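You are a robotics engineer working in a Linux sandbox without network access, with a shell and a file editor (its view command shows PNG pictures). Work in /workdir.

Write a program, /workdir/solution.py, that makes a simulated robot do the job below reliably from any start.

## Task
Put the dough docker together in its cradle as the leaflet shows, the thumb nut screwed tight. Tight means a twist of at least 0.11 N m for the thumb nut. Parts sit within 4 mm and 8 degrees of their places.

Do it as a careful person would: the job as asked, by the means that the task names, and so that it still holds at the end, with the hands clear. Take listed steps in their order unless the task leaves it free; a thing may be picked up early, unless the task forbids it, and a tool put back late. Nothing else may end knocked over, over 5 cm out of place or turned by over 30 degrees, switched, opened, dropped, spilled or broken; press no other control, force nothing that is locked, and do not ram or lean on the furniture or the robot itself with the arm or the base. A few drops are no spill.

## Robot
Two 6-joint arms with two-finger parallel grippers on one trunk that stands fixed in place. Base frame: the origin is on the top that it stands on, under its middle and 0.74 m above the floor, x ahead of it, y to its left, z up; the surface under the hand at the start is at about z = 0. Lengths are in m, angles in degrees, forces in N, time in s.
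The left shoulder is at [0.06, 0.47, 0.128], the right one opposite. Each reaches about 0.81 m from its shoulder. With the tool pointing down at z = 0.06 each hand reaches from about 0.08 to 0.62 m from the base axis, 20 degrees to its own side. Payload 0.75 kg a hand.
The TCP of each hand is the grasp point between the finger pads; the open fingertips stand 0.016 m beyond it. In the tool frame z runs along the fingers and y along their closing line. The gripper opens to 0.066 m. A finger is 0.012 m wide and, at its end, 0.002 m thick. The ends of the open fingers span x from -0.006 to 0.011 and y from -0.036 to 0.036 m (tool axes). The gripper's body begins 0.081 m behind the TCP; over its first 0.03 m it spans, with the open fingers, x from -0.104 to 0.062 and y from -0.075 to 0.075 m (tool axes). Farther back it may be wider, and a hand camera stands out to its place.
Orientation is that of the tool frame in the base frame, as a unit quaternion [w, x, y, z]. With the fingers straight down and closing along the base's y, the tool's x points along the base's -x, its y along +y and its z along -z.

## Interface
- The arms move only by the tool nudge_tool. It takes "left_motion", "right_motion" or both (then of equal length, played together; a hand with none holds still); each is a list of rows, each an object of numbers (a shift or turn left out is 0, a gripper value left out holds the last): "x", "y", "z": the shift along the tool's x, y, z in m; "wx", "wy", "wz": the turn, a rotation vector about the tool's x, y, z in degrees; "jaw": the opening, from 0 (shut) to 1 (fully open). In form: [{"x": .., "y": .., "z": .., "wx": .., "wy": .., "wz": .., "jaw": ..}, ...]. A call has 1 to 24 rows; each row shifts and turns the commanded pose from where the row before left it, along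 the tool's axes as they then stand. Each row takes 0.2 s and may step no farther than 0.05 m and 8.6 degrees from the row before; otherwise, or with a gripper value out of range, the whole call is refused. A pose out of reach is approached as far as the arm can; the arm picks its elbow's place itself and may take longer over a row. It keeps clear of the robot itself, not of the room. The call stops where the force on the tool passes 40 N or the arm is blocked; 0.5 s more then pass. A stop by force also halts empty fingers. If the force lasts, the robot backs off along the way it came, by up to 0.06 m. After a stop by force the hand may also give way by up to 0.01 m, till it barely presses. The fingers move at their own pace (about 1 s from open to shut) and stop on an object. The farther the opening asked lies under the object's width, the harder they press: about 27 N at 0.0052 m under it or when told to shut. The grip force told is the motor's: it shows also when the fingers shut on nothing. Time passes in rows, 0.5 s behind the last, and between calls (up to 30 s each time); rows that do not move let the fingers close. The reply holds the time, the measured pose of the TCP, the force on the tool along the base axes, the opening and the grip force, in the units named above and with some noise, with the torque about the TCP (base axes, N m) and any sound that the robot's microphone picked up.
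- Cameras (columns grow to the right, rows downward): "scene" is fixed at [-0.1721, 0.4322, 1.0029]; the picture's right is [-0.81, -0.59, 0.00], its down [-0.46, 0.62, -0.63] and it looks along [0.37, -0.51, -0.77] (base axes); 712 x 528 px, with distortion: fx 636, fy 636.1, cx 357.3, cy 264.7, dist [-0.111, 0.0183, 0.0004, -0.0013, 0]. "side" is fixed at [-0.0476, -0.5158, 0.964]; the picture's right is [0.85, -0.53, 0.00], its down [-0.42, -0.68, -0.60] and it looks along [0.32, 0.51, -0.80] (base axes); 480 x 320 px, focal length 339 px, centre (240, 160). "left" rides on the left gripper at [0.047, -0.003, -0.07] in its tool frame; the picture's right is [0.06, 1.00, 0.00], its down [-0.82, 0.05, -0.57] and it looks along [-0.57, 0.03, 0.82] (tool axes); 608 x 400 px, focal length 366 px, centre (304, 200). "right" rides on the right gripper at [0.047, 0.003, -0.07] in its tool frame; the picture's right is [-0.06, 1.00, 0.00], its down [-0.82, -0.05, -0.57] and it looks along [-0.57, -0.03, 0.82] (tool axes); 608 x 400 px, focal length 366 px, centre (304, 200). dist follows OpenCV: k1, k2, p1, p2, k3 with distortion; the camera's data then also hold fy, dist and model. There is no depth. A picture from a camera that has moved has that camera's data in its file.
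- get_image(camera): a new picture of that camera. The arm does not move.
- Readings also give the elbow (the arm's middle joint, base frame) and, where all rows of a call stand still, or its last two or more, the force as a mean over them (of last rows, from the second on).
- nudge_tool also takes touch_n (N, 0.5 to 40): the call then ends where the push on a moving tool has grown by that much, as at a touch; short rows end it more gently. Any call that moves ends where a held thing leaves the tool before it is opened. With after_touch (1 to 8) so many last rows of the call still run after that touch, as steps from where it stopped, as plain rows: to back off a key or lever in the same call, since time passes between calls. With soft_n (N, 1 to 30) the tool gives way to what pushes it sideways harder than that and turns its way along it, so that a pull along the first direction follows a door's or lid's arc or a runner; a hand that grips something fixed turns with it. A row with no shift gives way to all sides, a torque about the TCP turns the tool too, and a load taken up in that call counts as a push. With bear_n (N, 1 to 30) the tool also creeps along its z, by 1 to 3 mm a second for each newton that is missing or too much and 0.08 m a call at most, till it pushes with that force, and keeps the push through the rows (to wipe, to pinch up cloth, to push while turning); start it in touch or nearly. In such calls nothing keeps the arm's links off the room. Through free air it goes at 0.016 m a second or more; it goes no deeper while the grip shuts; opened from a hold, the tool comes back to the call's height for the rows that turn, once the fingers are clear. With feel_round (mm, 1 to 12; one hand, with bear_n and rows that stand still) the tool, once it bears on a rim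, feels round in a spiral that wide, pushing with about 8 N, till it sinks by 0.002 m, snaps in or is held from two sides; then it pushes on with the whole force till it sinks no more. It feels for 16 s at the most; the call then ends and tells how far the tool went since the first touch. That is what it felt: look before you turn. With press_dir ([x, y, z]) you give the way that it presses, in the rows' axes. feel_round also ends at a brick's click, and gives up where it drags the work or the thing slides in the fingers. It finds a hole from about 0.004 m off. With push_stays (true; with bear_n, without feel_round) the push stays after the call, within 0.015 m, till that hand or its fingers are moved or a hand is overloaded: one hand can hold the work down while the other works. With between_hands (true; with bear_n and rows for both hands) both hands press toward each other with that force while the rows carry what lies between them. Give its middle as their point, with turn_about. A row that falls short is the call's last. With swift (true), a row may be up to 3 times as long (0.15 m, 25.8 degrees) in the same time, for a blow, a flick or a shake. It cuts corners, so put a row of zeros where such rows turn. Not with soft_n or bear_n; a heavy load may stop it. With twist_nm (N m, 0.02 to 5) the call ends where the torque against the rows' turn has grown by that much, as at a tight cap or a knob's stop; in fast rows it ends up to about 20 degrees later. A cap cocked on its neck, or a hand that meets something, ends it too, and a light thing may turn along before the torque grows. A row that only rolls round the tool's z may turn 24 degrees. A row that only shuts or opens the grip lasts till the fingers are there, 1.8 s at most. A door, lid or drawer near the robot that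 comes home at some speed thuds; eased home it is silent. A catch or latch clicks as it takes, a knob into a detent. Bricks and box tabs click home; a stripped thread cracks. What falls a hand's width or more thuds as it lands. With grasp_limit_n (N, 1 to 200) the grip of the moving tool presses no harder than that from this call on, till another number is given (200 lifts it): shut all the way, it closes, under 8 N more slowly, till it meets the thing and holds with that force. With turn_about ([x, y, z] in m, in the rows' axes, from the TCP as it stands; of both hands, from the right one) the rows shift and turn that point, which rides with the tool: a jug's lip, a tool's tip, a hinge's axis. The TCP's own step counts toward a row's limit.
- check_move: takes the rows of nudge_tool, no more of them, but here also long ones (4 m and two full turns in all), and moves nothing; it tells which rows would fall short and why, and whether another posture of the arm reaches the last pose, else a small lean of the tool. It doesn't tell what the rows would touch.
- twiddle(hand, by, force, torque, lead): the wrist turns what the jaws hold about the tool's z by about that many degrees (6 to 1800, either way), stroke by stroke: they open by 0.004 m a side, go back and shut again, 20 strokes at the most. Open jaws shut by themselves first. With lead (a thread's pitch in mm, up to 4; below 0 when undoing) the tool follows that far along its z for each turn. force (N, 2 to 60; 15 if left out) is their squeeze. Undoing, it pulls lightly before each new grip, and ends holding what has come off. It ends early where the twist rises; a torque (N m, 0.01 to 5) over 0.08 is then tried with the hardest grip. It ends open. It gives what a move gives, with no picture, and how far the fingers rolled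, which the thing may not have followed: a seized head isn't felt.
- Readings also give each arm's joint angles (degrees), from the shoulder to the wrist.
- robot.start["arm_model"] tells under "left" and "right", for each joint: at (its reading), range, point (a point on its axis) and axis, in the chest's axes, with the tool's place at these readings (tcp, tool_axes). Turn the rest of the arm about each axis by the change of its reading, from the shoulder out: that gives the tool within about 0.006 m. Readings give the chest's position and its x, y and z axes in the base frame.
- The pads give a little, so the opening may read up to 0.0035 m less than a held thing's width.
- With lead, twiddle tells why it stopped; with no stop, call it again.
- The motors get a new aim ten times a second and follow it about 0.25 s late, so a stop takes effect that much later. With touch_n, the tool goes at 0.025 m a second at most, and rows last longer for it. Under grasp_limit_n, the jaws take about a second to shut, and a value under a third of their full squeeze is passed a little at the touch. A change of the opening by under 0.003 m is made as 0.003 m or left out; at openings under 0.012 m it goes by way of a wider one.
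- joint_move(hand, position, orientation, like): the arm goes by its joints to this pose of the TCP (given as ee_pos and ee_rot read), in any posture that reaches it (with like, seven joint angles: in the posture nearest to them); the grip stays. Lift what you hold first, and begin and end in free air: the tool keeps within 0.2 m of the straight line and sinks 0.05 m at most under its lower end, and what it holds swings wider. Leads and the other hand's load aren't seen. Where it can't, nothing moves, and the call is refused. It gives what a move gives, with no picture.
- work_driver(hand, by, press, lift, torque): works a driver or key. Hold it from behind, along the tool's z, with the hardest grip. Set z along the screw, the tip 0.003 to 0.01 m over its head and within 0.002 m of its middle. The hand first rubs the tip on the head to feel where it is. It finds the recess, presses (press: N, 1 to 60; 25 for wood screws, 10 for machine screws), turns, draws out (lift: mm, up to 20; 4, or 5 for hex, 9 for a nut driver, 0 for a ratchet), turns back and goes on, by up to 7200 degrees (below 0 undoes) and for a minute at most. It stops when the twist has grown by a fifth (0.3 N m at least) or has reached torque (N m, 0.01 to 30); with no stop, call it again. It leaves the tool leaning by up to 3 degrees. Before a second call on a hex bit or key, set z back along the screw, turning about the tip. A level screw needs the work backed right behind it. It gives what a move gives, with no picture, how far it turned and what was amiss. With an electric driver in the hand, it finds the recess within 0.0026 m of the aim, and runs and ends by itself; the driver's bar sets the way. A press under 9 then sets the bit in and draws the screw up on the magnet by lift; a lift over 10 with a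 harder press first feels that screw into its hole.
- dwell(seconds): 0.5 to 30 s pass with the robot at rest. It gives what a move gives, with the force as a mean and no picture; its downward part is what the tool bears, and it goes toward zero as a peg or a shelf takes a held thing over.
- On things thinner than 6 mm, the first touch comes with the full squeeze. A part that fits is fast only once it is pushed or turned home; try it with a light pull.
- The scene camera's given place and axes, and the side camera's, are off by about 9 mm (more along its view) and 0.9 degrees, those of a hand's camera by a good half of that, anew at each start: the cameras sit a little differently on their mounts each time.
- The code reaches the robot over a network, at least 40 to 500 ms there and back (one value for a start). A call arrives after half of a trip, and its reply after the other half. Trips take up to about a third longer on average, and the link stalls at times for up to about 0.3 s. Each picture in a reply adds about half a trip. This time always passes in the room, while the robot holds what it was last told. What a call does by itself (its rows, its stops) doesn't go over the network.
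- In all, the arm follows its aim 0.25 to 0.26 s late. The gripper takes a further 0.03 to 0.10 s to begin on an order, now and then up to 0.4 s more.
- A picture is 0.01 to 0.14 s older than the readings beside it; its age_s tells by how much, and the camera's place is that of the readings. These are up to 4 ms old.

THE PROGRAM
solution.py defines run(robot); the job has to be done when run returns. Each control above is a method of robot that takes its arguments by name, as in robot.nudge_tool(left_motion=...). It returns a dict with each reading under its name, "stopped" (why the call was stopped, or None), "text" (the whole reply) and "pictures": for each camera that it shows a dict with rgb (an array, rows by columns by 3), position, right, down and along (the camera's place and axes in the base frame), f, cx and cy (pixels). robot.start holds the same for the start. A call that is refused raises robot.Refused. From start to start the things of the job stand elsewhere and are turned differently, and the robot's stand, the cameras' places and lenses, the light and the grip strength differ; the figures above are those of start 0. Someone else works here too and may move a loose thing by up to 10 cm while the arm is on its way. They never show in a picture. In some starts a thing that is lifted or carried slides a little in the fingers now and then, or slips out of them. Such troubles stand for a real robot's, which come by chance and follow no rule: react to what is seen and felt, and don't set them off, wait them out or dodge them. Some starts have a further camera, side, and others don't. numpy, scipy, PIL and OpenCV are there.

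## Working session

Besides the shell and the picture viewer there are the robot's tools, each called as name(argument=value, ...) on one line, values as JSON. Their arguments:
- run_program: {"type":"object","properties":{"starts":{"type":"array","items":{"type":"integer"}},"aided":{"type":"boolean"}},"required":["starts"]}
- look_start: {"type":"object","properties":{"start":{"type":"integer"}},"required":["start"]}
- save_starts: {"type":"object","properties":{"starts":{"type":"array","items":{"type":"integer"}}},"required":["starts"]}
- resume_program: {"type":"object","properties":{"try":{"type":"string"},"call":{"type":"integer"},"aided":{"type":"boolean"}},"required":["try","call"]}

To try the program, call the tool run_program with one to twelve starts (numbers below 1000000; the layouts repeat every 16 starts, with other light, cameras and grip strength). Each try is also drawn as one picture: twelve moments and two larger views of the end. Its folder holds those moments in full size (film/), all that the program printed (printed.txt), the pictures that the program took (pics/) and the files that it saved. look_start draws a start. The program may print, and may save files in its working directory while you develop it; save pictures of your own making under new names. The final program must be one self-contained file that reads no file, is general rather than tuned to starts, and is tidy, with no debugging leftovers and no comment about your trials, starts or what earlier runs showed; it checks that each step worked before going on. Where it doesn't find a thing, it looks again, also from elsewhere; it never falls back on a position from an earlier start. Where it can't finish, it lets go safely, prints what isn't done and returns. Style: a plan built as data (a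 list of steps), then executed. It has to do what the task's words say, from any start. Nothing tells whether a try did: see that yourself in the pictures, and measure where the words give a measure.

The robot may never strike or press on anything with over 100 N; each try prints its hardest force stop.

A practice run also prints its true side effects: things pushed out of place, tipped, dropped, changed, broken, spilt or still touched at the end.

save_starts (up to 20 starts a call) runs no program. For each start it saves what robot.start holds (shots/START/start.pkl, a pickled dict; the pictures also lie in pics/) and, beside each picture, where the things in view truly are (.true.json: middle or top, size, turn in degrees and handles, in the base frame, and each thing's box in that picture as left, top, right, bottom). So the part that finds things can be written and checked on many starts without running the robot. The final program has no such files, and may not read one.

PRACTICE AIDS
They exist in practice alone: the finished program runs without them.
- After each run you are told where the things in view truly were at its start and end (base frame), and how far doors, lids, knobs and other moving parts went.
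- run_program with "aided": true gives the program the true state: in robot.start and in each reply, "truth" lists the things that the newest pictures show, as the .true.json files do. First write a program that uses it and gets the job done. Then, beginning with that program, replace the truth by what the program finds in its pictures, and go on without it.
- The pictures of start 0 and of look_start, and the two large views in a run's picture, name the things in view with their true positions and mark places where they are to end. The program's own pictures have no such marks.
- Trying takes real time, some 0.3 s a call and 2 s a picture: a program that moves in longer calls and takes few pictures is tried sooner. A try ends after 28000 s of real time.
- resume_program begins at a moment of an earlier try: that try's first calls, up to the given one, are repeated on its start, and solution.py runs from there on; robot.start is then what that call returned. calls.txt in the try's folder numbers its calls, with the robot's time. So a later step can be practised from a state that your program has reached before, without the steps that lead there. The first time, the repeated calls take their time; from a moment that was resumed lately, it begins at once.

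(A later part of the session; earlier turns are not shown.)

View /workdir/v/m.png

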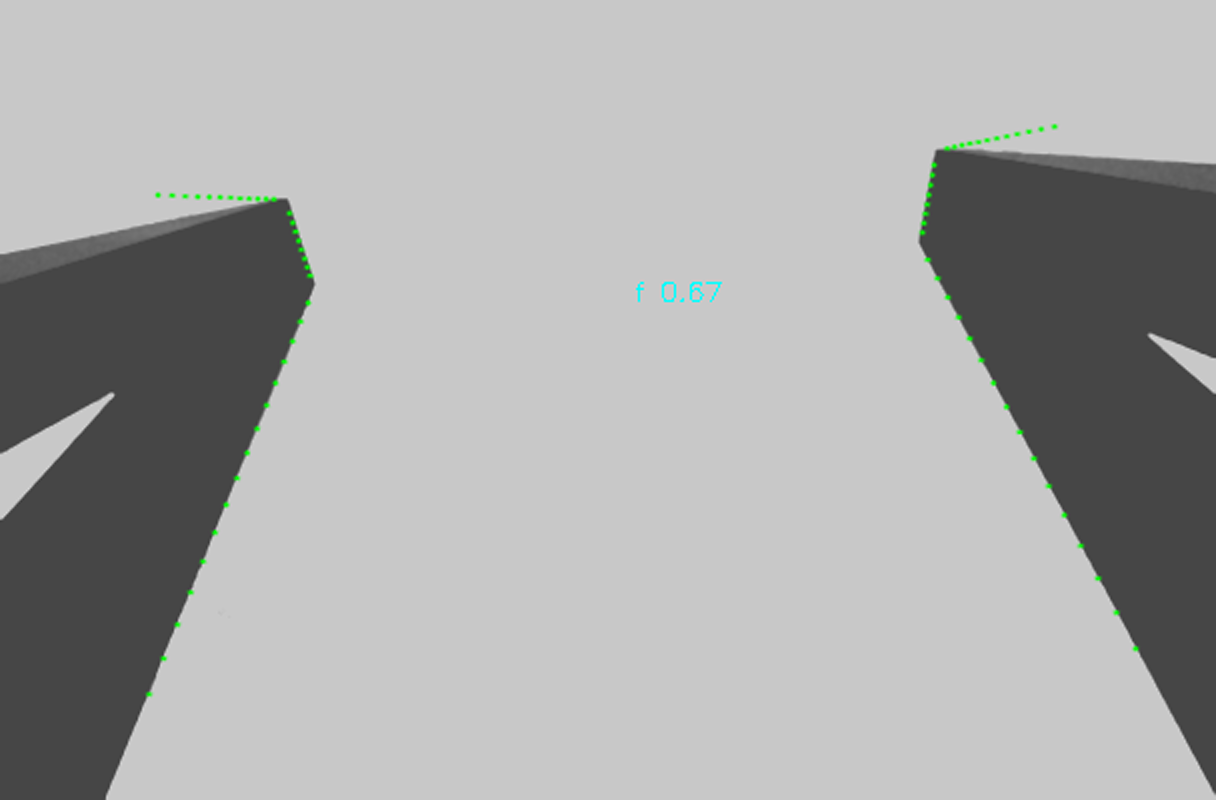

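```bash
cd /workdir && ls && ls runs | tail -30 && wc -l src/*.py && cat src/a_head.py
```

```text
__pycache__
arm.py
build.py
cal.pkl
cal_keep.pkl
data.py
det.pkl
dev.py
devlog.py
exp.py
kin.py
lib.py
mont.py
mounts.pkl
obs.pkl
off.py
pics
replay.py
runs
shots
solution.py
src
start0
t1.py
t10.py
t11.py
t12.py
t13.py
t14.py
t15.py
t16.py
t17.py
t18.py
t19.py
t2.py
t20.py
t21.py
t22.py
t23.py
t24.py
t25.py
t26.py
t27.py
t28.py
t29.py
t3.py
t30.py
t31.py
t32.py
t33.py
t34.py
t35.py
t4.py
t5.py
t6.py
t7.py
t8.py
t9.py
v
vis.py
x_creep.py
x_nut.py
002_start0
003_start0
004_start1
004_start11
004_start13
004_start3
004_start4
004_start7
005_start1
005_start4
006_start1
007_start1
008_start1
009_start1
010_start0
010_start1
011_start0
011_start4
012_start0
012_start1
012_start9
  151 src/a_head.py
  334 src/b_vision.py
  232 src/c_arm.py
  274 src/d_scene.py
  213 src/e_plan.py
  331 src/f_job.py
   39 src/g_run.py
 1574 total
"""Assemble the dough docker: thread the parts on its axle in the leaflet's order, then screw the nut tight.

The arms calibrate themselves on the loose parts, look closely before every grasp, and
measure the held part and the axle's tip in the same pictures before every threading.
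"""
import copy
import heapq
import itertools
from dataclasses import dataclass, field

import cv2
import numpy as np
from scipy import ndimage
from scipy.spatial.transform import Rotation

# Parts, as (radius, half height): their bodies, and their edges as they show in pictures.
SHAPES = {'bush': (0.012, 0.005), 'spacer': (0.010, 0.005), 'wheel': (0.028, 0.005), 'nut': (0.014, 0.0085)}
RIMS = {'bush': (0.0121, 0.005), 'spacer': (0.0102, 0.005), 'nut': (0.0133, 0.0081)}
HUB, MOUTH, BORE = 0.018, 0.0054, 0.0042
STACK = ['bush'] + ['wheel', 'spacer'] * 5 + ['wheel', 'bush']

# The work: heights over the table, and places along the frame from the axle toward the handle.
BOARD_TOP, COLLAR_TOP, HANDLE_HEIGHT, TIP_HEIGHT = 0.014, 0.033, 0.096, 0.176
BOARD_MIDDLE, LEAFLET_FOOT = 0.069, 0.270
BOARD_HALF = np.array([0.145, 0.280])
AXLE_RADIUS, THREAD_LENGTH = 0.004, 0.012
NUT_STARTED, NUT_HOME = 0.180, 0.173
TIGHT = 0.11

# The robot.
SHOULDER = np.array([0.06, 0.47, 0.128])
UPPER_ARM, ELBOW_BEND, FOREARM, HAND = 0.30585, np.arctan2(0.05955, 0.3), 0.3, 0.1998
CAMERA_PLACE = np.array([0.0473, -0.0029, -0.0707])
CAMERA_AXES = np.array([[0.0597, 0.9982, 0], [-0.8164, 0.0487, -0.5755], [-0.5744, 0.0344, 0.8179]]).T
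JOINT_LOW = np.radians([-150, -98, 24, -100, 12, -165])
JOINT_HIGH = np.radians([150, 66, 172, 100, 122, 165])
FRICTION = np.radians([0.26, 0.48, 0.48, 0.1, 0.12, 0.25])
ROLL_FRICTION, WOUND_BACK, STROKE = 0.05, np.radians(-148), 288
OPENING, FINGERTIP, PAD_X = 0.066, 0.016, 0.0036
# How far the readings may be off: the joints' zeros, the shoulder's place, the camera's turn.
ERROR_SPREAD = np.r_[np.radians([1, 0.5, 0.5, 2.5, 2, 2]), 0.005, 0.004, 0.003, np.radians([0.35] * 3)]

# Distances at which the hand stops to look, lifts to, and waits over the tip.
STANDOFF, NEAR, LIFT, HOVER = 0.045, 0.018, 0.03, 0.004
# Where the right hand first looks from (x, y, yaw, lean); the left one mirrors it.
SURVEY = [(0.3, -0.08, 50, 15), (0.3, -0.15, -20, 0), (0.22, -0.05, -60, 0), (0.15, -0.12, 25, -10),
          (0.2, -0.3, 50, -10), (0.3, -0.25, 70, -10), (0.4, -0.25, 115, 0)]
SURVEY_HEIGHT = 0.245

X, Y, UP = np.eye(3)
FLANGE = np.column_stack([-UP, Y, X])
DOWN = np.diag([-1.0, 1.0, -1.0])


class Trouble(Exception):
    """A step did not work."""


# ---------------------------------------------------------------- geometry

def norm(v):
    return np.linalg.norm(v, axis=-1)


def unit(v):
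    return v / np.maximum(norm(v), 1e-12)[..., None]


def rot(vector):
    return Rotation.from_rotvec(vector).as_matrix()


def rotvec(matrix):
    return Rotation.from_matrix(matrix).as_rotvec()


def turn(axis, angle):
    """Rotations about axis 0, 1 or 2, one for each angle."""
    angle = np.asarray(angle, float)
    i, j = (axis + 1) % 3, (axis + 2) % 3
    matrix = np.zeros(angle.shape + (3, 3))
    matrix[..., axis, axis] = 1
    matrix[..., i, i] = matrix[..., j, j] = np.cos(angle)
    matrix[..., j, i], matrix[..., i, j] = np.sin(angle), -np.sin(angle)
    return matrix


def pointing(yaw, lean=0.0):
    """Tool axes with the fingers down, leaning toward the heading yaw (degrees)."""
    return turn(2, np.radians(yaw)) @ turn(1, -np.radians(lean)) @ DOWN


def upright(normal):
    """Some axes whose z is the normal."""
    first = X if abs(normal[0]) < 0.9 else Y
    first = unit(first - normal * (first @ normal))
    return np.column_stack([first, np.cross(normal, first), normal])


def swing(start, end):
    """The least rotation that takes one direction to another."""
    return rot(unit(np.cross(start, end)) * np.radians(degrees_between(start, end)))


def degrees_between(a, b):
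    return np.degrees(np.arccos(np.clip((a * b).sum(-1), -1, 1)))


def spokes(count, phase=0.0):
    angle = np.arange(count) * 2 * np.pi / count + phase
    return np.column_stack([np.cos(angle), np.sin(angle), np.zeros(count)])


def links(q):
    """Elbow, wrist and TCP (from the shoulder) and the tool's axes at these joint angles."""
    waist = turn(2, q[..., 0])
    elbow = (waist @ turn(1, q[..., 1] + ELBOW_BEND))[..., 2] * UPPER_ARM
    forearm = waist @ turn(1, q[..., 1] + q[..., 2] - np.pi / 2)
    wrist = elbow + forearm[..., 0] * FOREARM
    axes = forearm @ turn(0, q[..., 3]) @ turn(1, q[..., 4]) @ turn(0, q[..., 5]) @ FLANGE
    return elbow, wrist, wrist + axes[..., 2] * HAND, axes


def joint_angles(tcp, axes):
    """The inverse of links. Out of reach, the elbow comes out straight."""
    wrist = tcp - axes[..., 2] * HAND
    far = norm(wrist)
    waist = np.arctan2(wrist[..., 1], wrist[..., 0])
    raised = np.arccos(np.clip((UPPER_ARM ** 2 + far ** 2 - FOREARM ** 2) / (2 * UPPER_ARM * far), -1, 1))
    shoulder = np.arctan2(norm(wrist[..., :2]), wrist[..., 2]) - raised - ELBOW_BEND
    elbow = np.arccos(np.clip((far ** 2 - UPPER_ARM ** 2 - FOREARM ** 2) / (2 * UPPER_ARM * FOREARM), -1, 1))
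    elbow = elbow + ELBOW_BEND
    rest = np.swapaxes(turn(2, waist) @ turn(1, shoulder + elbow - np.pi / 2), -1, -2) @ axes @ FLANGE.T
    return np.stack([waist, shoulder, elbow, np.arctan2(rest[..., 1, 0], -rest[..., 2, 0]),
                     np.arccos(np.clip(rest[..., 0, 0], -1, 1)), np.arctan2(rest[..., 0, 1], rest[..., 0, 2])], -1)


def sag(q):
    """How far gravity pulls each joint past its command."""
    elbow, wrist, tcp, _ = links(q)
    upper, fore, hand = np.array([elbow, wrist - elbow, tcp - wrist]) @ turn(2, q[0])[:, 0]
    return np.radians([0, 2.9 * upper + 1.9 * fore + 0.5 * hand, 2.1 * fore + 1.5 * hand, 0, 2 * hand, 0])


def sweep(start, end):
    """About how far the hand's parts travel between two sets of joint angles."""
    return norm((end - start) * [0.5, 0.55, 0.45, 0.22, 0.22, 0.13])


def joint_line(start, end, step):
    return np.linspace(start, end, int(sweep(start, end) / step) + 2)[1:]
```

```bash
cd /workdir && cat src/b_vision.py
```

```text
# ---------------------------------------------------------------- pictures

class View:
    """A picture and the camera that took it."""

    def __init__(self, picture):
        self.soft = cv2.GaussianBlur(np.asarray(picture['rgb'], np.float32), (0, 0), 0.7)
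        self.free = np.ones(self.soft.shape[:2], bool)
        self.eye = np.array(picture['position'], float)
        self.axes = rot(rotvec(np.column_stack([picture['right'], picture['down'], picture['along']])))
        self.lens = np.array([[picture['f'], 0, picture['cx'] - 0.5],
                              [0, picture.get('fy', picture['f']), picture['cy'] - 0.5], [0, 0, 1]])
        self.distortion = np.array(picture.get('dist', np.zeros(5)), float)
        self.cast = np.zeros(2)
        self.arm = self.q = self.grip = None

    def project(self, points):
        local = (points - self.eye) @ self.axes
        depth = np.maximum(local[..., 2], 1e-3)
        x, y = local[..., 0] / depth, local[..., 1] / depth
        if self.distortion.any():
            k1, k2, p1, p2, k3 = self.distortion
            r = np.minimum(x * x + y * y, 1.5)
            gain = 1 + r * (k1 + r * (k2 + r * k3))
            x, y = x * gain + 2 * p1 * x * y + p2 * (r + 2 * x * x), y * gain + p1 * (r + 2 * y * y) + 2 * p2 * x * y
        return np.stack([x * self.lens[0, 0], y * self.lens[1, 1]], -1) + self.lens[:2, 2]

    def rays(self, pixels):
        pixels = np.asarray(pixels, float)
        flat = cv2.undistortPoints(pixels.reshape(-1, 1, 2), self.lens, self.distortion).reshape(pixels.shape)
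        return unit(np.concatenate([flat, np.ones(pixels.shape[:-1] + (1,))], -1) @ self.axes.T)

    def on_plane(self, pixels, height):
        rays = self.rays(pixels)
        return self.eye + rays * (height - self.eye[2]) / np.minimum(rays[..., 2:], -1e-3)

    def scale(self, point):
        """Pixels per metre at a point."""
        return self.lens[0, 0] / max((point - self.eye) @ self.axes[:, 2], 1e-3)

    def sees(self, pixels):
        height, width = self.free.shape
        u, v = np.round(pixels[..., 0]).astype(int), np.round(pixels[..., 1]).astype(int)
        inside = (u > 1) & (u < width - 2) & (v > 1) & (v < height - 2)
        return inside & self.free[v.clip(0, height - 1), u.clip(0, width - 1)]

    def hide(self, points):
        """Leave out what the hull of these points covers."""
        points = points[(points - self.eye) @ self.axes[:, 2] > 0.008]
        if len(points) > 2:
            hull = cv2.convexHull(np.round(self.project(points)).astype(np.int32))
            cover = cv2.fillConvexPoly(np.zeros(self.free.shape, np.uint8), hull, 1)
            self.free = self.free & (cv2.polylines(cover, [hull], True, 1, 5) == 0)

    def sample(self, pixels):
        grid = pixels.reshape(pixels.shape[0], -1, 2).astype(np.float32)
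        colours = cv2.remap(self.soft, grid, None, cv2.INTER_LINEAR, borderMode=cv2.BORDER_REPLICATE)
        return colours.reshape(pixels.shape[:-1] + (3,))

    def tones(self, colours):
        """Log ratios of red and of blue to green, less the camera's cast, and the green itself."""
        logs = np.log(colours + 6)
        return logs[..., 0] - logs[..., 1] - self.cast[0], logs[..., 2] - logs[..., 1] - self.cast[1], colours[..., 1]

    def wood(self, colours):
        red, blue, green = self.tones(colours)
        return (red > 0.12) & (red < 0.55) & (blue < -0.15) & (blue > -0.8) & (green > 30)

    def wood_cast(self):
        """How far the board's wood is off its true tone, if enough of it shows."""
        colours = self.soft[::5, ::5]
        wood = self.wood(colours) & self.free[::5, ::5]
        if wood.mean() < 0.05:
            return None
        red, blue, _ = np.median(self.tones(colours[wood]), 1)
        return np.clip(self.cast + [red - 0.28, blue + 0.35], -0.08, 0.08)

    def masks(self, kind, colours):
        """Where colours could be those of a kind of part, from the loosest reading to the strictest."""
        red, blue, green = self.tones(colours)
        usual = np.median(self.soft[::5, ::5, 1][self.free[::5, ::5]])
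        if kind == 'spacer':
            return [(blue - red > step) & (blue > 0.12) & (green > 15) for step in (0.3, 0.48)]
        if kind == 'bush':
            glare = (colours[..., 0] > 240) & (red < 0.12) & (blue < 0.0)
            yellow = [(-blue - 1.3 * red > step) & (red > -0.05) & (green > 20) for step in (0.12, 0.2, 0.3)]
            return [mask | glare for mask in yellow] + [yellow[1]]
        if kind == 'wheel':
            cream = (red > -0.1) & (red < 0.16) & (blue > -0.32) & (blue < 0.1)
            return [cream & (green > min(step * usual, 235)) for step in (0.8, 1.15, 1.4, 1.7)]
        grey = (abs(red) < 0.18) & (abs(blue) < 0.25)
        return [grey & (green < step * usual) | (green < 0.35 * usual) for step in (0.95, 0.7, 0.45)]

    def across(self, points, tangents):
        """The pixels of outline points, and the outline's normals there."""
        pixels = self.project(points)
        return pixels, unit(self.project(points + unit(tangents) * 2e-4) - pixels)[:, ::-1] * [-1, 1]

    def edges(self, points, tangents, reach):
        """Search across each outline point for an edge: its pixel, normal, offset, contrast, visibility."""
        pixels, normals = self.across(points, tangents)
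        along = normals[:, ::-1] * [1, -1]
        steps = np.arange(-np.ceil(2 * reach) - 3, np.ceil(2 * reach) + 4) * 0.5
        line = pixels[:, None] + normals[:, None] * steps[None, :, None]
        profile = sum(self.sample(line + along[:, None] * k) for k in (-1, 0, 1)) / 3
        slope = norm(profile[:, 2:] - profile[:, :-2])
        contrast = (slope / (profile[:, 1:-1].mean(2) + 30))[:, 1:-1]
        contrast *= (slope[:, 1:-1] >= slope[:, 2:]) & (slope[:, 1:-1] >= slope[:, :-2])
        steps = steps[2:-2]
        best = (np.minimum(contrast, 0.25 + 0.1 * contrast) * np.exp(-0.5 * (steps / reach) ** 2)).argmax(1)
        rows = np.arange(len(pixels))
        before, peak, after = (slope[rows, best + k] for k in range(3))
        offsets = steps[best] + 0.25 * np.clip((before - after) / np.minimum(before - 2 * peak + after, -1e-6), -1, 1)
        seen = self.sees(pixels)
        return pixels, normals, offsets, contrast[rows, best] * seen, seen


@dataclass(eq=False)
class Part:
    """A thing's pose and how well its outline matched the pictures."""
    kind: str
    centre: np.ndarray
    axes: np.ndarray
    quality: float = 0.0
    shown: float = 0.0

    @property
    def normal(self):
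        return self.axes[:, 2]

    @property
    def flat(self):
        return abs(self.normal[2]) > np.cos(np.radians(6))

    def moved(self, place, axes):
        """The same part, carried from the given frame into the base frame."""
        return Part(self.kind, place + axes @ self.centre, axes @ self.axes, self.quality, self.shown)

    def seen_from(self, place, axes):
        return self.moved(-place @ axes, axes.T)

    def facing(self, way):
        """The same pose, with the normal on the side of a direction."""
        return Part(self.kind, self.centre, self.axes @ DOWN, self.quality, self.shown) if self.normal @ way < 0 else self


def ring(radius, height, count, phase=0.0):
    out = spokes(count, phase)
    return out * radius + UP * height, np.cross(UP, out)


def stretch(start, end, count):
    start, end = np.array(start), np.array(end)
    return np.linspace(start, end, count), np.tile(end - start, (count, 1))


def flanks(radius, low, high, count, eye):
    """The two silhouette lines of an upright cylinder."""
    angles = np.arctan2(eye[1], eye[0]) + np.arccos(min(radius / norm(eye[:2]), 1)) * np.array([1, -1])
    return [stretch(*[[radius * np.cos(a), radius * np.sin(a), z] for z in (low, high)], count) for a in angles]


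def outline(kind, eye, detail=False):
    """Points, tangents and weights of the edges that show from the eye, in the thing's own axes."""
    pieces = []

    def add(*edges, weight=1.0, keep=slice(None)):
        pieces.extend((points[keep], ways[keep], np.full(len(points[keep]), weight)) for points, ways in edges)

    def facing(edge):
        return (unit(eye - edge[0]) * unit(edge[0] * [1, 1, 0])).sum(1)

    side = np.sign(eye[2])
    if kind == 'fingers':
        for y in (-1, 1):
            add(stretch([0.0071, y * 0.0331, 0.0159], [0.0001, y * 0.0330, 0.0156], 8),
                stretch([-0.0021, y * 0.0332, 0.0135], [-0.0160, y * 0.0371, -0.0245], 16))
    elif kind == 'board':
        for out, along in ((X, Y), (-X, Y), (Y, X), (-Y, X)):
            middle, half = out[:2] * (BOARD_HALF - 0.0013), along[:2] * (BOARD_HALF - 0.01)
            depth = -BOARD_TOP * ((eye[:2] - middle) @ out[:2] > 0)
            add(stretch([*(middle - half), depth], [*(middle + half), depth], 24))
    elif kind == 'tip':
        shoulder, foot = ring(AXLE_RADIUS, -0.0012, 24), ring(AXLE_RADIUS, -THREAD_LENGTH, 24)
        add(ring(0.0029, 0, 16), *flanks(AXLE_RADIUS, -0.011, -0.002, 8, eye))
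        add(shoulder, keep=facing(shoulder) < 0.05)
        add(foot, weight=0.5, keep=facing(foot) > 0.1)
    elif kind == 'wheel':
        out = spokes(12)
        across, sight = unit(np.cross(out, eye - out * 0.027)), unit(eye - out * 0.027)
        add(*[(out * (0.0195 + 0.0075 * share) + way * (0.0036 - 0.0019 * share), out * 0.0075 - way * 0.0019)
              for way in (across, -across) for share in (0.35, 0.85)])
        aslant = (out * sight).sum(1, keepdims=True)
        add((out * 0.027 + unit(out - sight * aslant) * 0.001 + unit(out * aslant - sight) * aslant * 0.0007, across))
        add(ring(HUB - 0.0002, side * 0.0048, 12, np.pi / 12), weight=0.5)
    else:
        radius, half = SHAPES[kind]
        rim, level = RIMS[kind]
        foot = ring(rim, -side * level, 36)
        add(ring(rim, side * level, 36))
        add(foot, weight=1.0 if kind == 'nut' else 0.5, keep=facing(foot) > 0.2)
        if norm(eye[:2]) > 0.4 * abs(eye[2]):
            add(*flanks(radius, -0.6 * half, 0.6 * half, 4, eye))
    if detail and kind in STACK and abs(eye[2]) > 0.3 * norm(eye):
        add(ring(MOUTH, side * 0.005, 24))
    return [np.concatenate(column) for column in zip(*pieces)]


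def fit(views, guess, spread=(1, 1, 0.008), steady=0.04, reaches=(4, 3, 2, 1.5, 1, 1)):
    """Draw a pose onto the edges in the views; spread (m) and steady (rad) tie it to the guess."""
    centre, axes = guess.centre, guess.axes
    for reach in reaches:
        rows = [np.diag([100.0, 100, 100, 2, 2, 2]), np.eye(3, 6) / np.array(spread)[:, None],
                np.hstack([np.zeros((2, 3)), axes[:, :2].T]) / steady]
        targets = [np.zeros(6), (guess.centre - centre) / spread, np.cross(axes[:, 2], guess.normal) @ axes[:, :2] / steady]
        matched = shown = total = 0.0
        for view in views:
            scale = view.scale(centre)
            points, tangents, weights = outline(guess.kind, (view.eye - centre) @ axes, reach <= 2 and scale > 1500)
            points = points @ axes.T
            span = reach * np.clip(scale / 2500, 1, 2)
            pixels, normals, offsets, contrast, seen = view.edges(centre + points, tangents @ axes.T, span)
            shifts = view.project(centre + points[:, None] + np.eye(3) * 1e-4) - pixels[:, None]
            slopes = (shifts * normals[:, None]).sum(2) * 1e4
            trust = weights * np.sqrt(np.clip(contrast / 0.1, 0, 1) / (1 + (2 * offsets / span) ** 2))
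            rows.append(np.hstack([slopes, np.cross(points, slopes)]) * trust[:, None])
            targets.append(offsets * trust)
            matched += weights @ (np.clip(contrast / 0.06, 0, 1) * np.exp(-0.5 * (offsets / (0.8 * span)) ** 2))
            shown, total = shown + weights @ seen, total + weights.sum()
        step = np.linalg.lstsq(np.vstack(rows), np.concatenate(targets), rcond=None)[0]
        centre, axes = centre + step[:3], rot(step[3:]) @ axes
    return Part(guess.kind, centre, axes, matched / max(shown, 0.6 * total), shown / total)


def scan(views, guesses, shifts, count):
    """The few shifted guesses, well apart, under whose outlines the pictures have most contrast."""
    scores = np.zeros((len(guesses), len(shifts)))
    for guess, score in zip(guesses, scores):
        for view in views:
            points, tangents, weights = outline(guess.kind, (view.eye - guess.centre) @ guess.axes, True)
            points = guess.centre + points @ guess.axes.T
            across = view.across(points, tangents @ guess.axes.T)[1] * 1.5
            pixels = view.project(points + shifts[:, None])
            inner, outer = view.sample(pixels - across), view.sample(pixels + across)
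            contrast = norm(outer - inner) / ((outer + inner).mean(2) / 2 + 30)
            score += (np.sqrt(np.minimum(contrast, 0.6)) * view.sees(pixels)) @ weights / weights.sum()
    for _ in range(count):
        which, best = np.unravel_index(scores.argmax(), scores.shape)
        scores[which, norm(shifts - shifts[best]) < 0.0025] = 0
        yield Part(guesses[which].kind, guesses[which].centre + shifts[best], guesses[which].axes)


def lattice(*ranges):
    """All combinations of some rows of values."""
    return np.stack(np.meshgrid(*ranges, indexing='ij'), -1).reshape(-1, len(ranges))


def colours_at(view, part, points):
    pixels = view.project(part.centre + points @ part.axes.T)
    return view.sample(pixels)[view.sees(pixels)]


def has_its_colour(view, part):
    """Whether the face and the wall that show are coloured like a part of this kind."""
    radius, half = SHAPES[part.kind]
    sight, out = unit((view.eye - part.centre) @ part.axes), spokes(24)
    face = colours_at(view, part, out * 0.0078 + UP * np.sign(sight[2]) * half)
    wall = colours_at(view, part, out[out @ unit(sight * [1, 1, 0]) > 0.2] * min(radius, HUB))
    main = face if abs(sight[2]) > 0.4 else wall
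    telling = view.masks(part.kind, np.vstack([face, wall]))[{'spacer': 0, 'wheel': 1}.get(part.kind, -1)]
    return len(main) > 5 and view.masks(part.kind, main)[0].mean() > 0.6 and telling.mean() > 0.08


def top_of(view, part):
    """Which way a nut's closed top faces, the longer the surer: its other face has a dark hole."""
    sight = unit(view.eye - part.centre) @ part.normal
    middle, around = (colours_at(view, part, np.vstack([ring(radius, np.sign(sight) * SHAPES['nut'][1], 12)[0] for radius in radii]))
                      for radii in ((0.001, 0.002, 0.003), (0.007, 0.008, 0.009)))
    if min(len(middle), len(around)) < 30:
        return np.zeros(3)
    plain = np.clip((np.median(middle) + 1) / (np.median(around) + 1) - 0.8, -0.2, 0.2)
    return part.normal * plain * sight ** 3 * view.scale(part.centre)


def blobs(view, kind):
    """Pixels at the middles of patches that have a part's colour and size."""
    radius, found = SHAPES[kind][0], []
    for mask in view.masks(kind, view.soft)[::-1]:
        labels, _ = ndimage.label(mask & view.free)
        for index, box in enumerate(ndimage.find_objects(labels), 1):
            patch = labels[box] == index
            if patch.sum() < 15:
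                continue
            corner = np.array([box[1].start, box[0].start])
            hull = cv2.convexHull(np.argwhere(patch)[:, ::-1] + corner)
            moments = cv2.moments(hull)
            if moments['m00'] < 8:
                continue
            pixel = np.array([moments['m10'], moments['m01']]) / moments['m00']
            middle, rays = view.rays(pixel), view.rays(hull[:, 0])
            place = view.on_plane(pixel, 0.018)
            rim = (rays / (rays @ middle)[:, None]) @ upright(middle)[:, :2] * norm(place - view.eye) / radius
            wide, narrow = cv2.minEnclosingCircle(rim.astype(np.float32))[1], min(cv2.minAreaRect(rim.astype(np.float32))[1])
            if not (0.65 < wide < 1.45 and narrow > 0.55):
                continue
            if kind == 'wheel':
                depth = ndimage.distance_transform_edt(np.pad(ndimage.binary_fill_holes(patch), 1))
                pixel = np.argwhere(depth > 0.85 * depth.max()).mean(0)[::-1] - 1 + corner
            if all(norm(pixel - other) > 0.25 * radius * view.scale(place) for other in found):
                found.append(pixel)
    return found


def locate(views, kind, pixel, floor, leans):
    """The pose of a part that shows at a pixel of the first view: lying flat, or else at one of the leans."""
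    radius, half = SHAPES[kind]
    shifts = lattice(*[np.linspace(-0.005, 0.005, 11)] * 2, [0])

    def guesses(lean, headings):
        height, face = floor + radius * np.sin(lean) + half * np.cos(lean), half * (kind == 'wheel')
        centre = views[0].on_plane(pixel, height + face) - UP * face
        return [Part(kind, centre, upright(UP * np.cos(lean) + heading * np.sin(lean)) @ turn(2, np.radians(spin)))
                for heading in headings for spin in (range(0, 30, 5) if kind == 'wheel' else [0])]

    def best_of(starts, count, steady):
        return max((fit(views, start, steady=steady) for start in scan(views, starts, shifts, count)), key=lambda part: part.quality)

    best = best_of(guesses(0.0, [X]), 3, 0.04)
    if leans and best.quality < 0.8:
        leaning = best_of([guess for lean in leans for guess in guesses(np.radians(lean), spokes(12))], 10, 0.3)
        leaning = fit(views, leaning, steady=1.0)
        if leaning.quality > max(best.quality + 0.06, 0.7):
            return leaning
    return best
```

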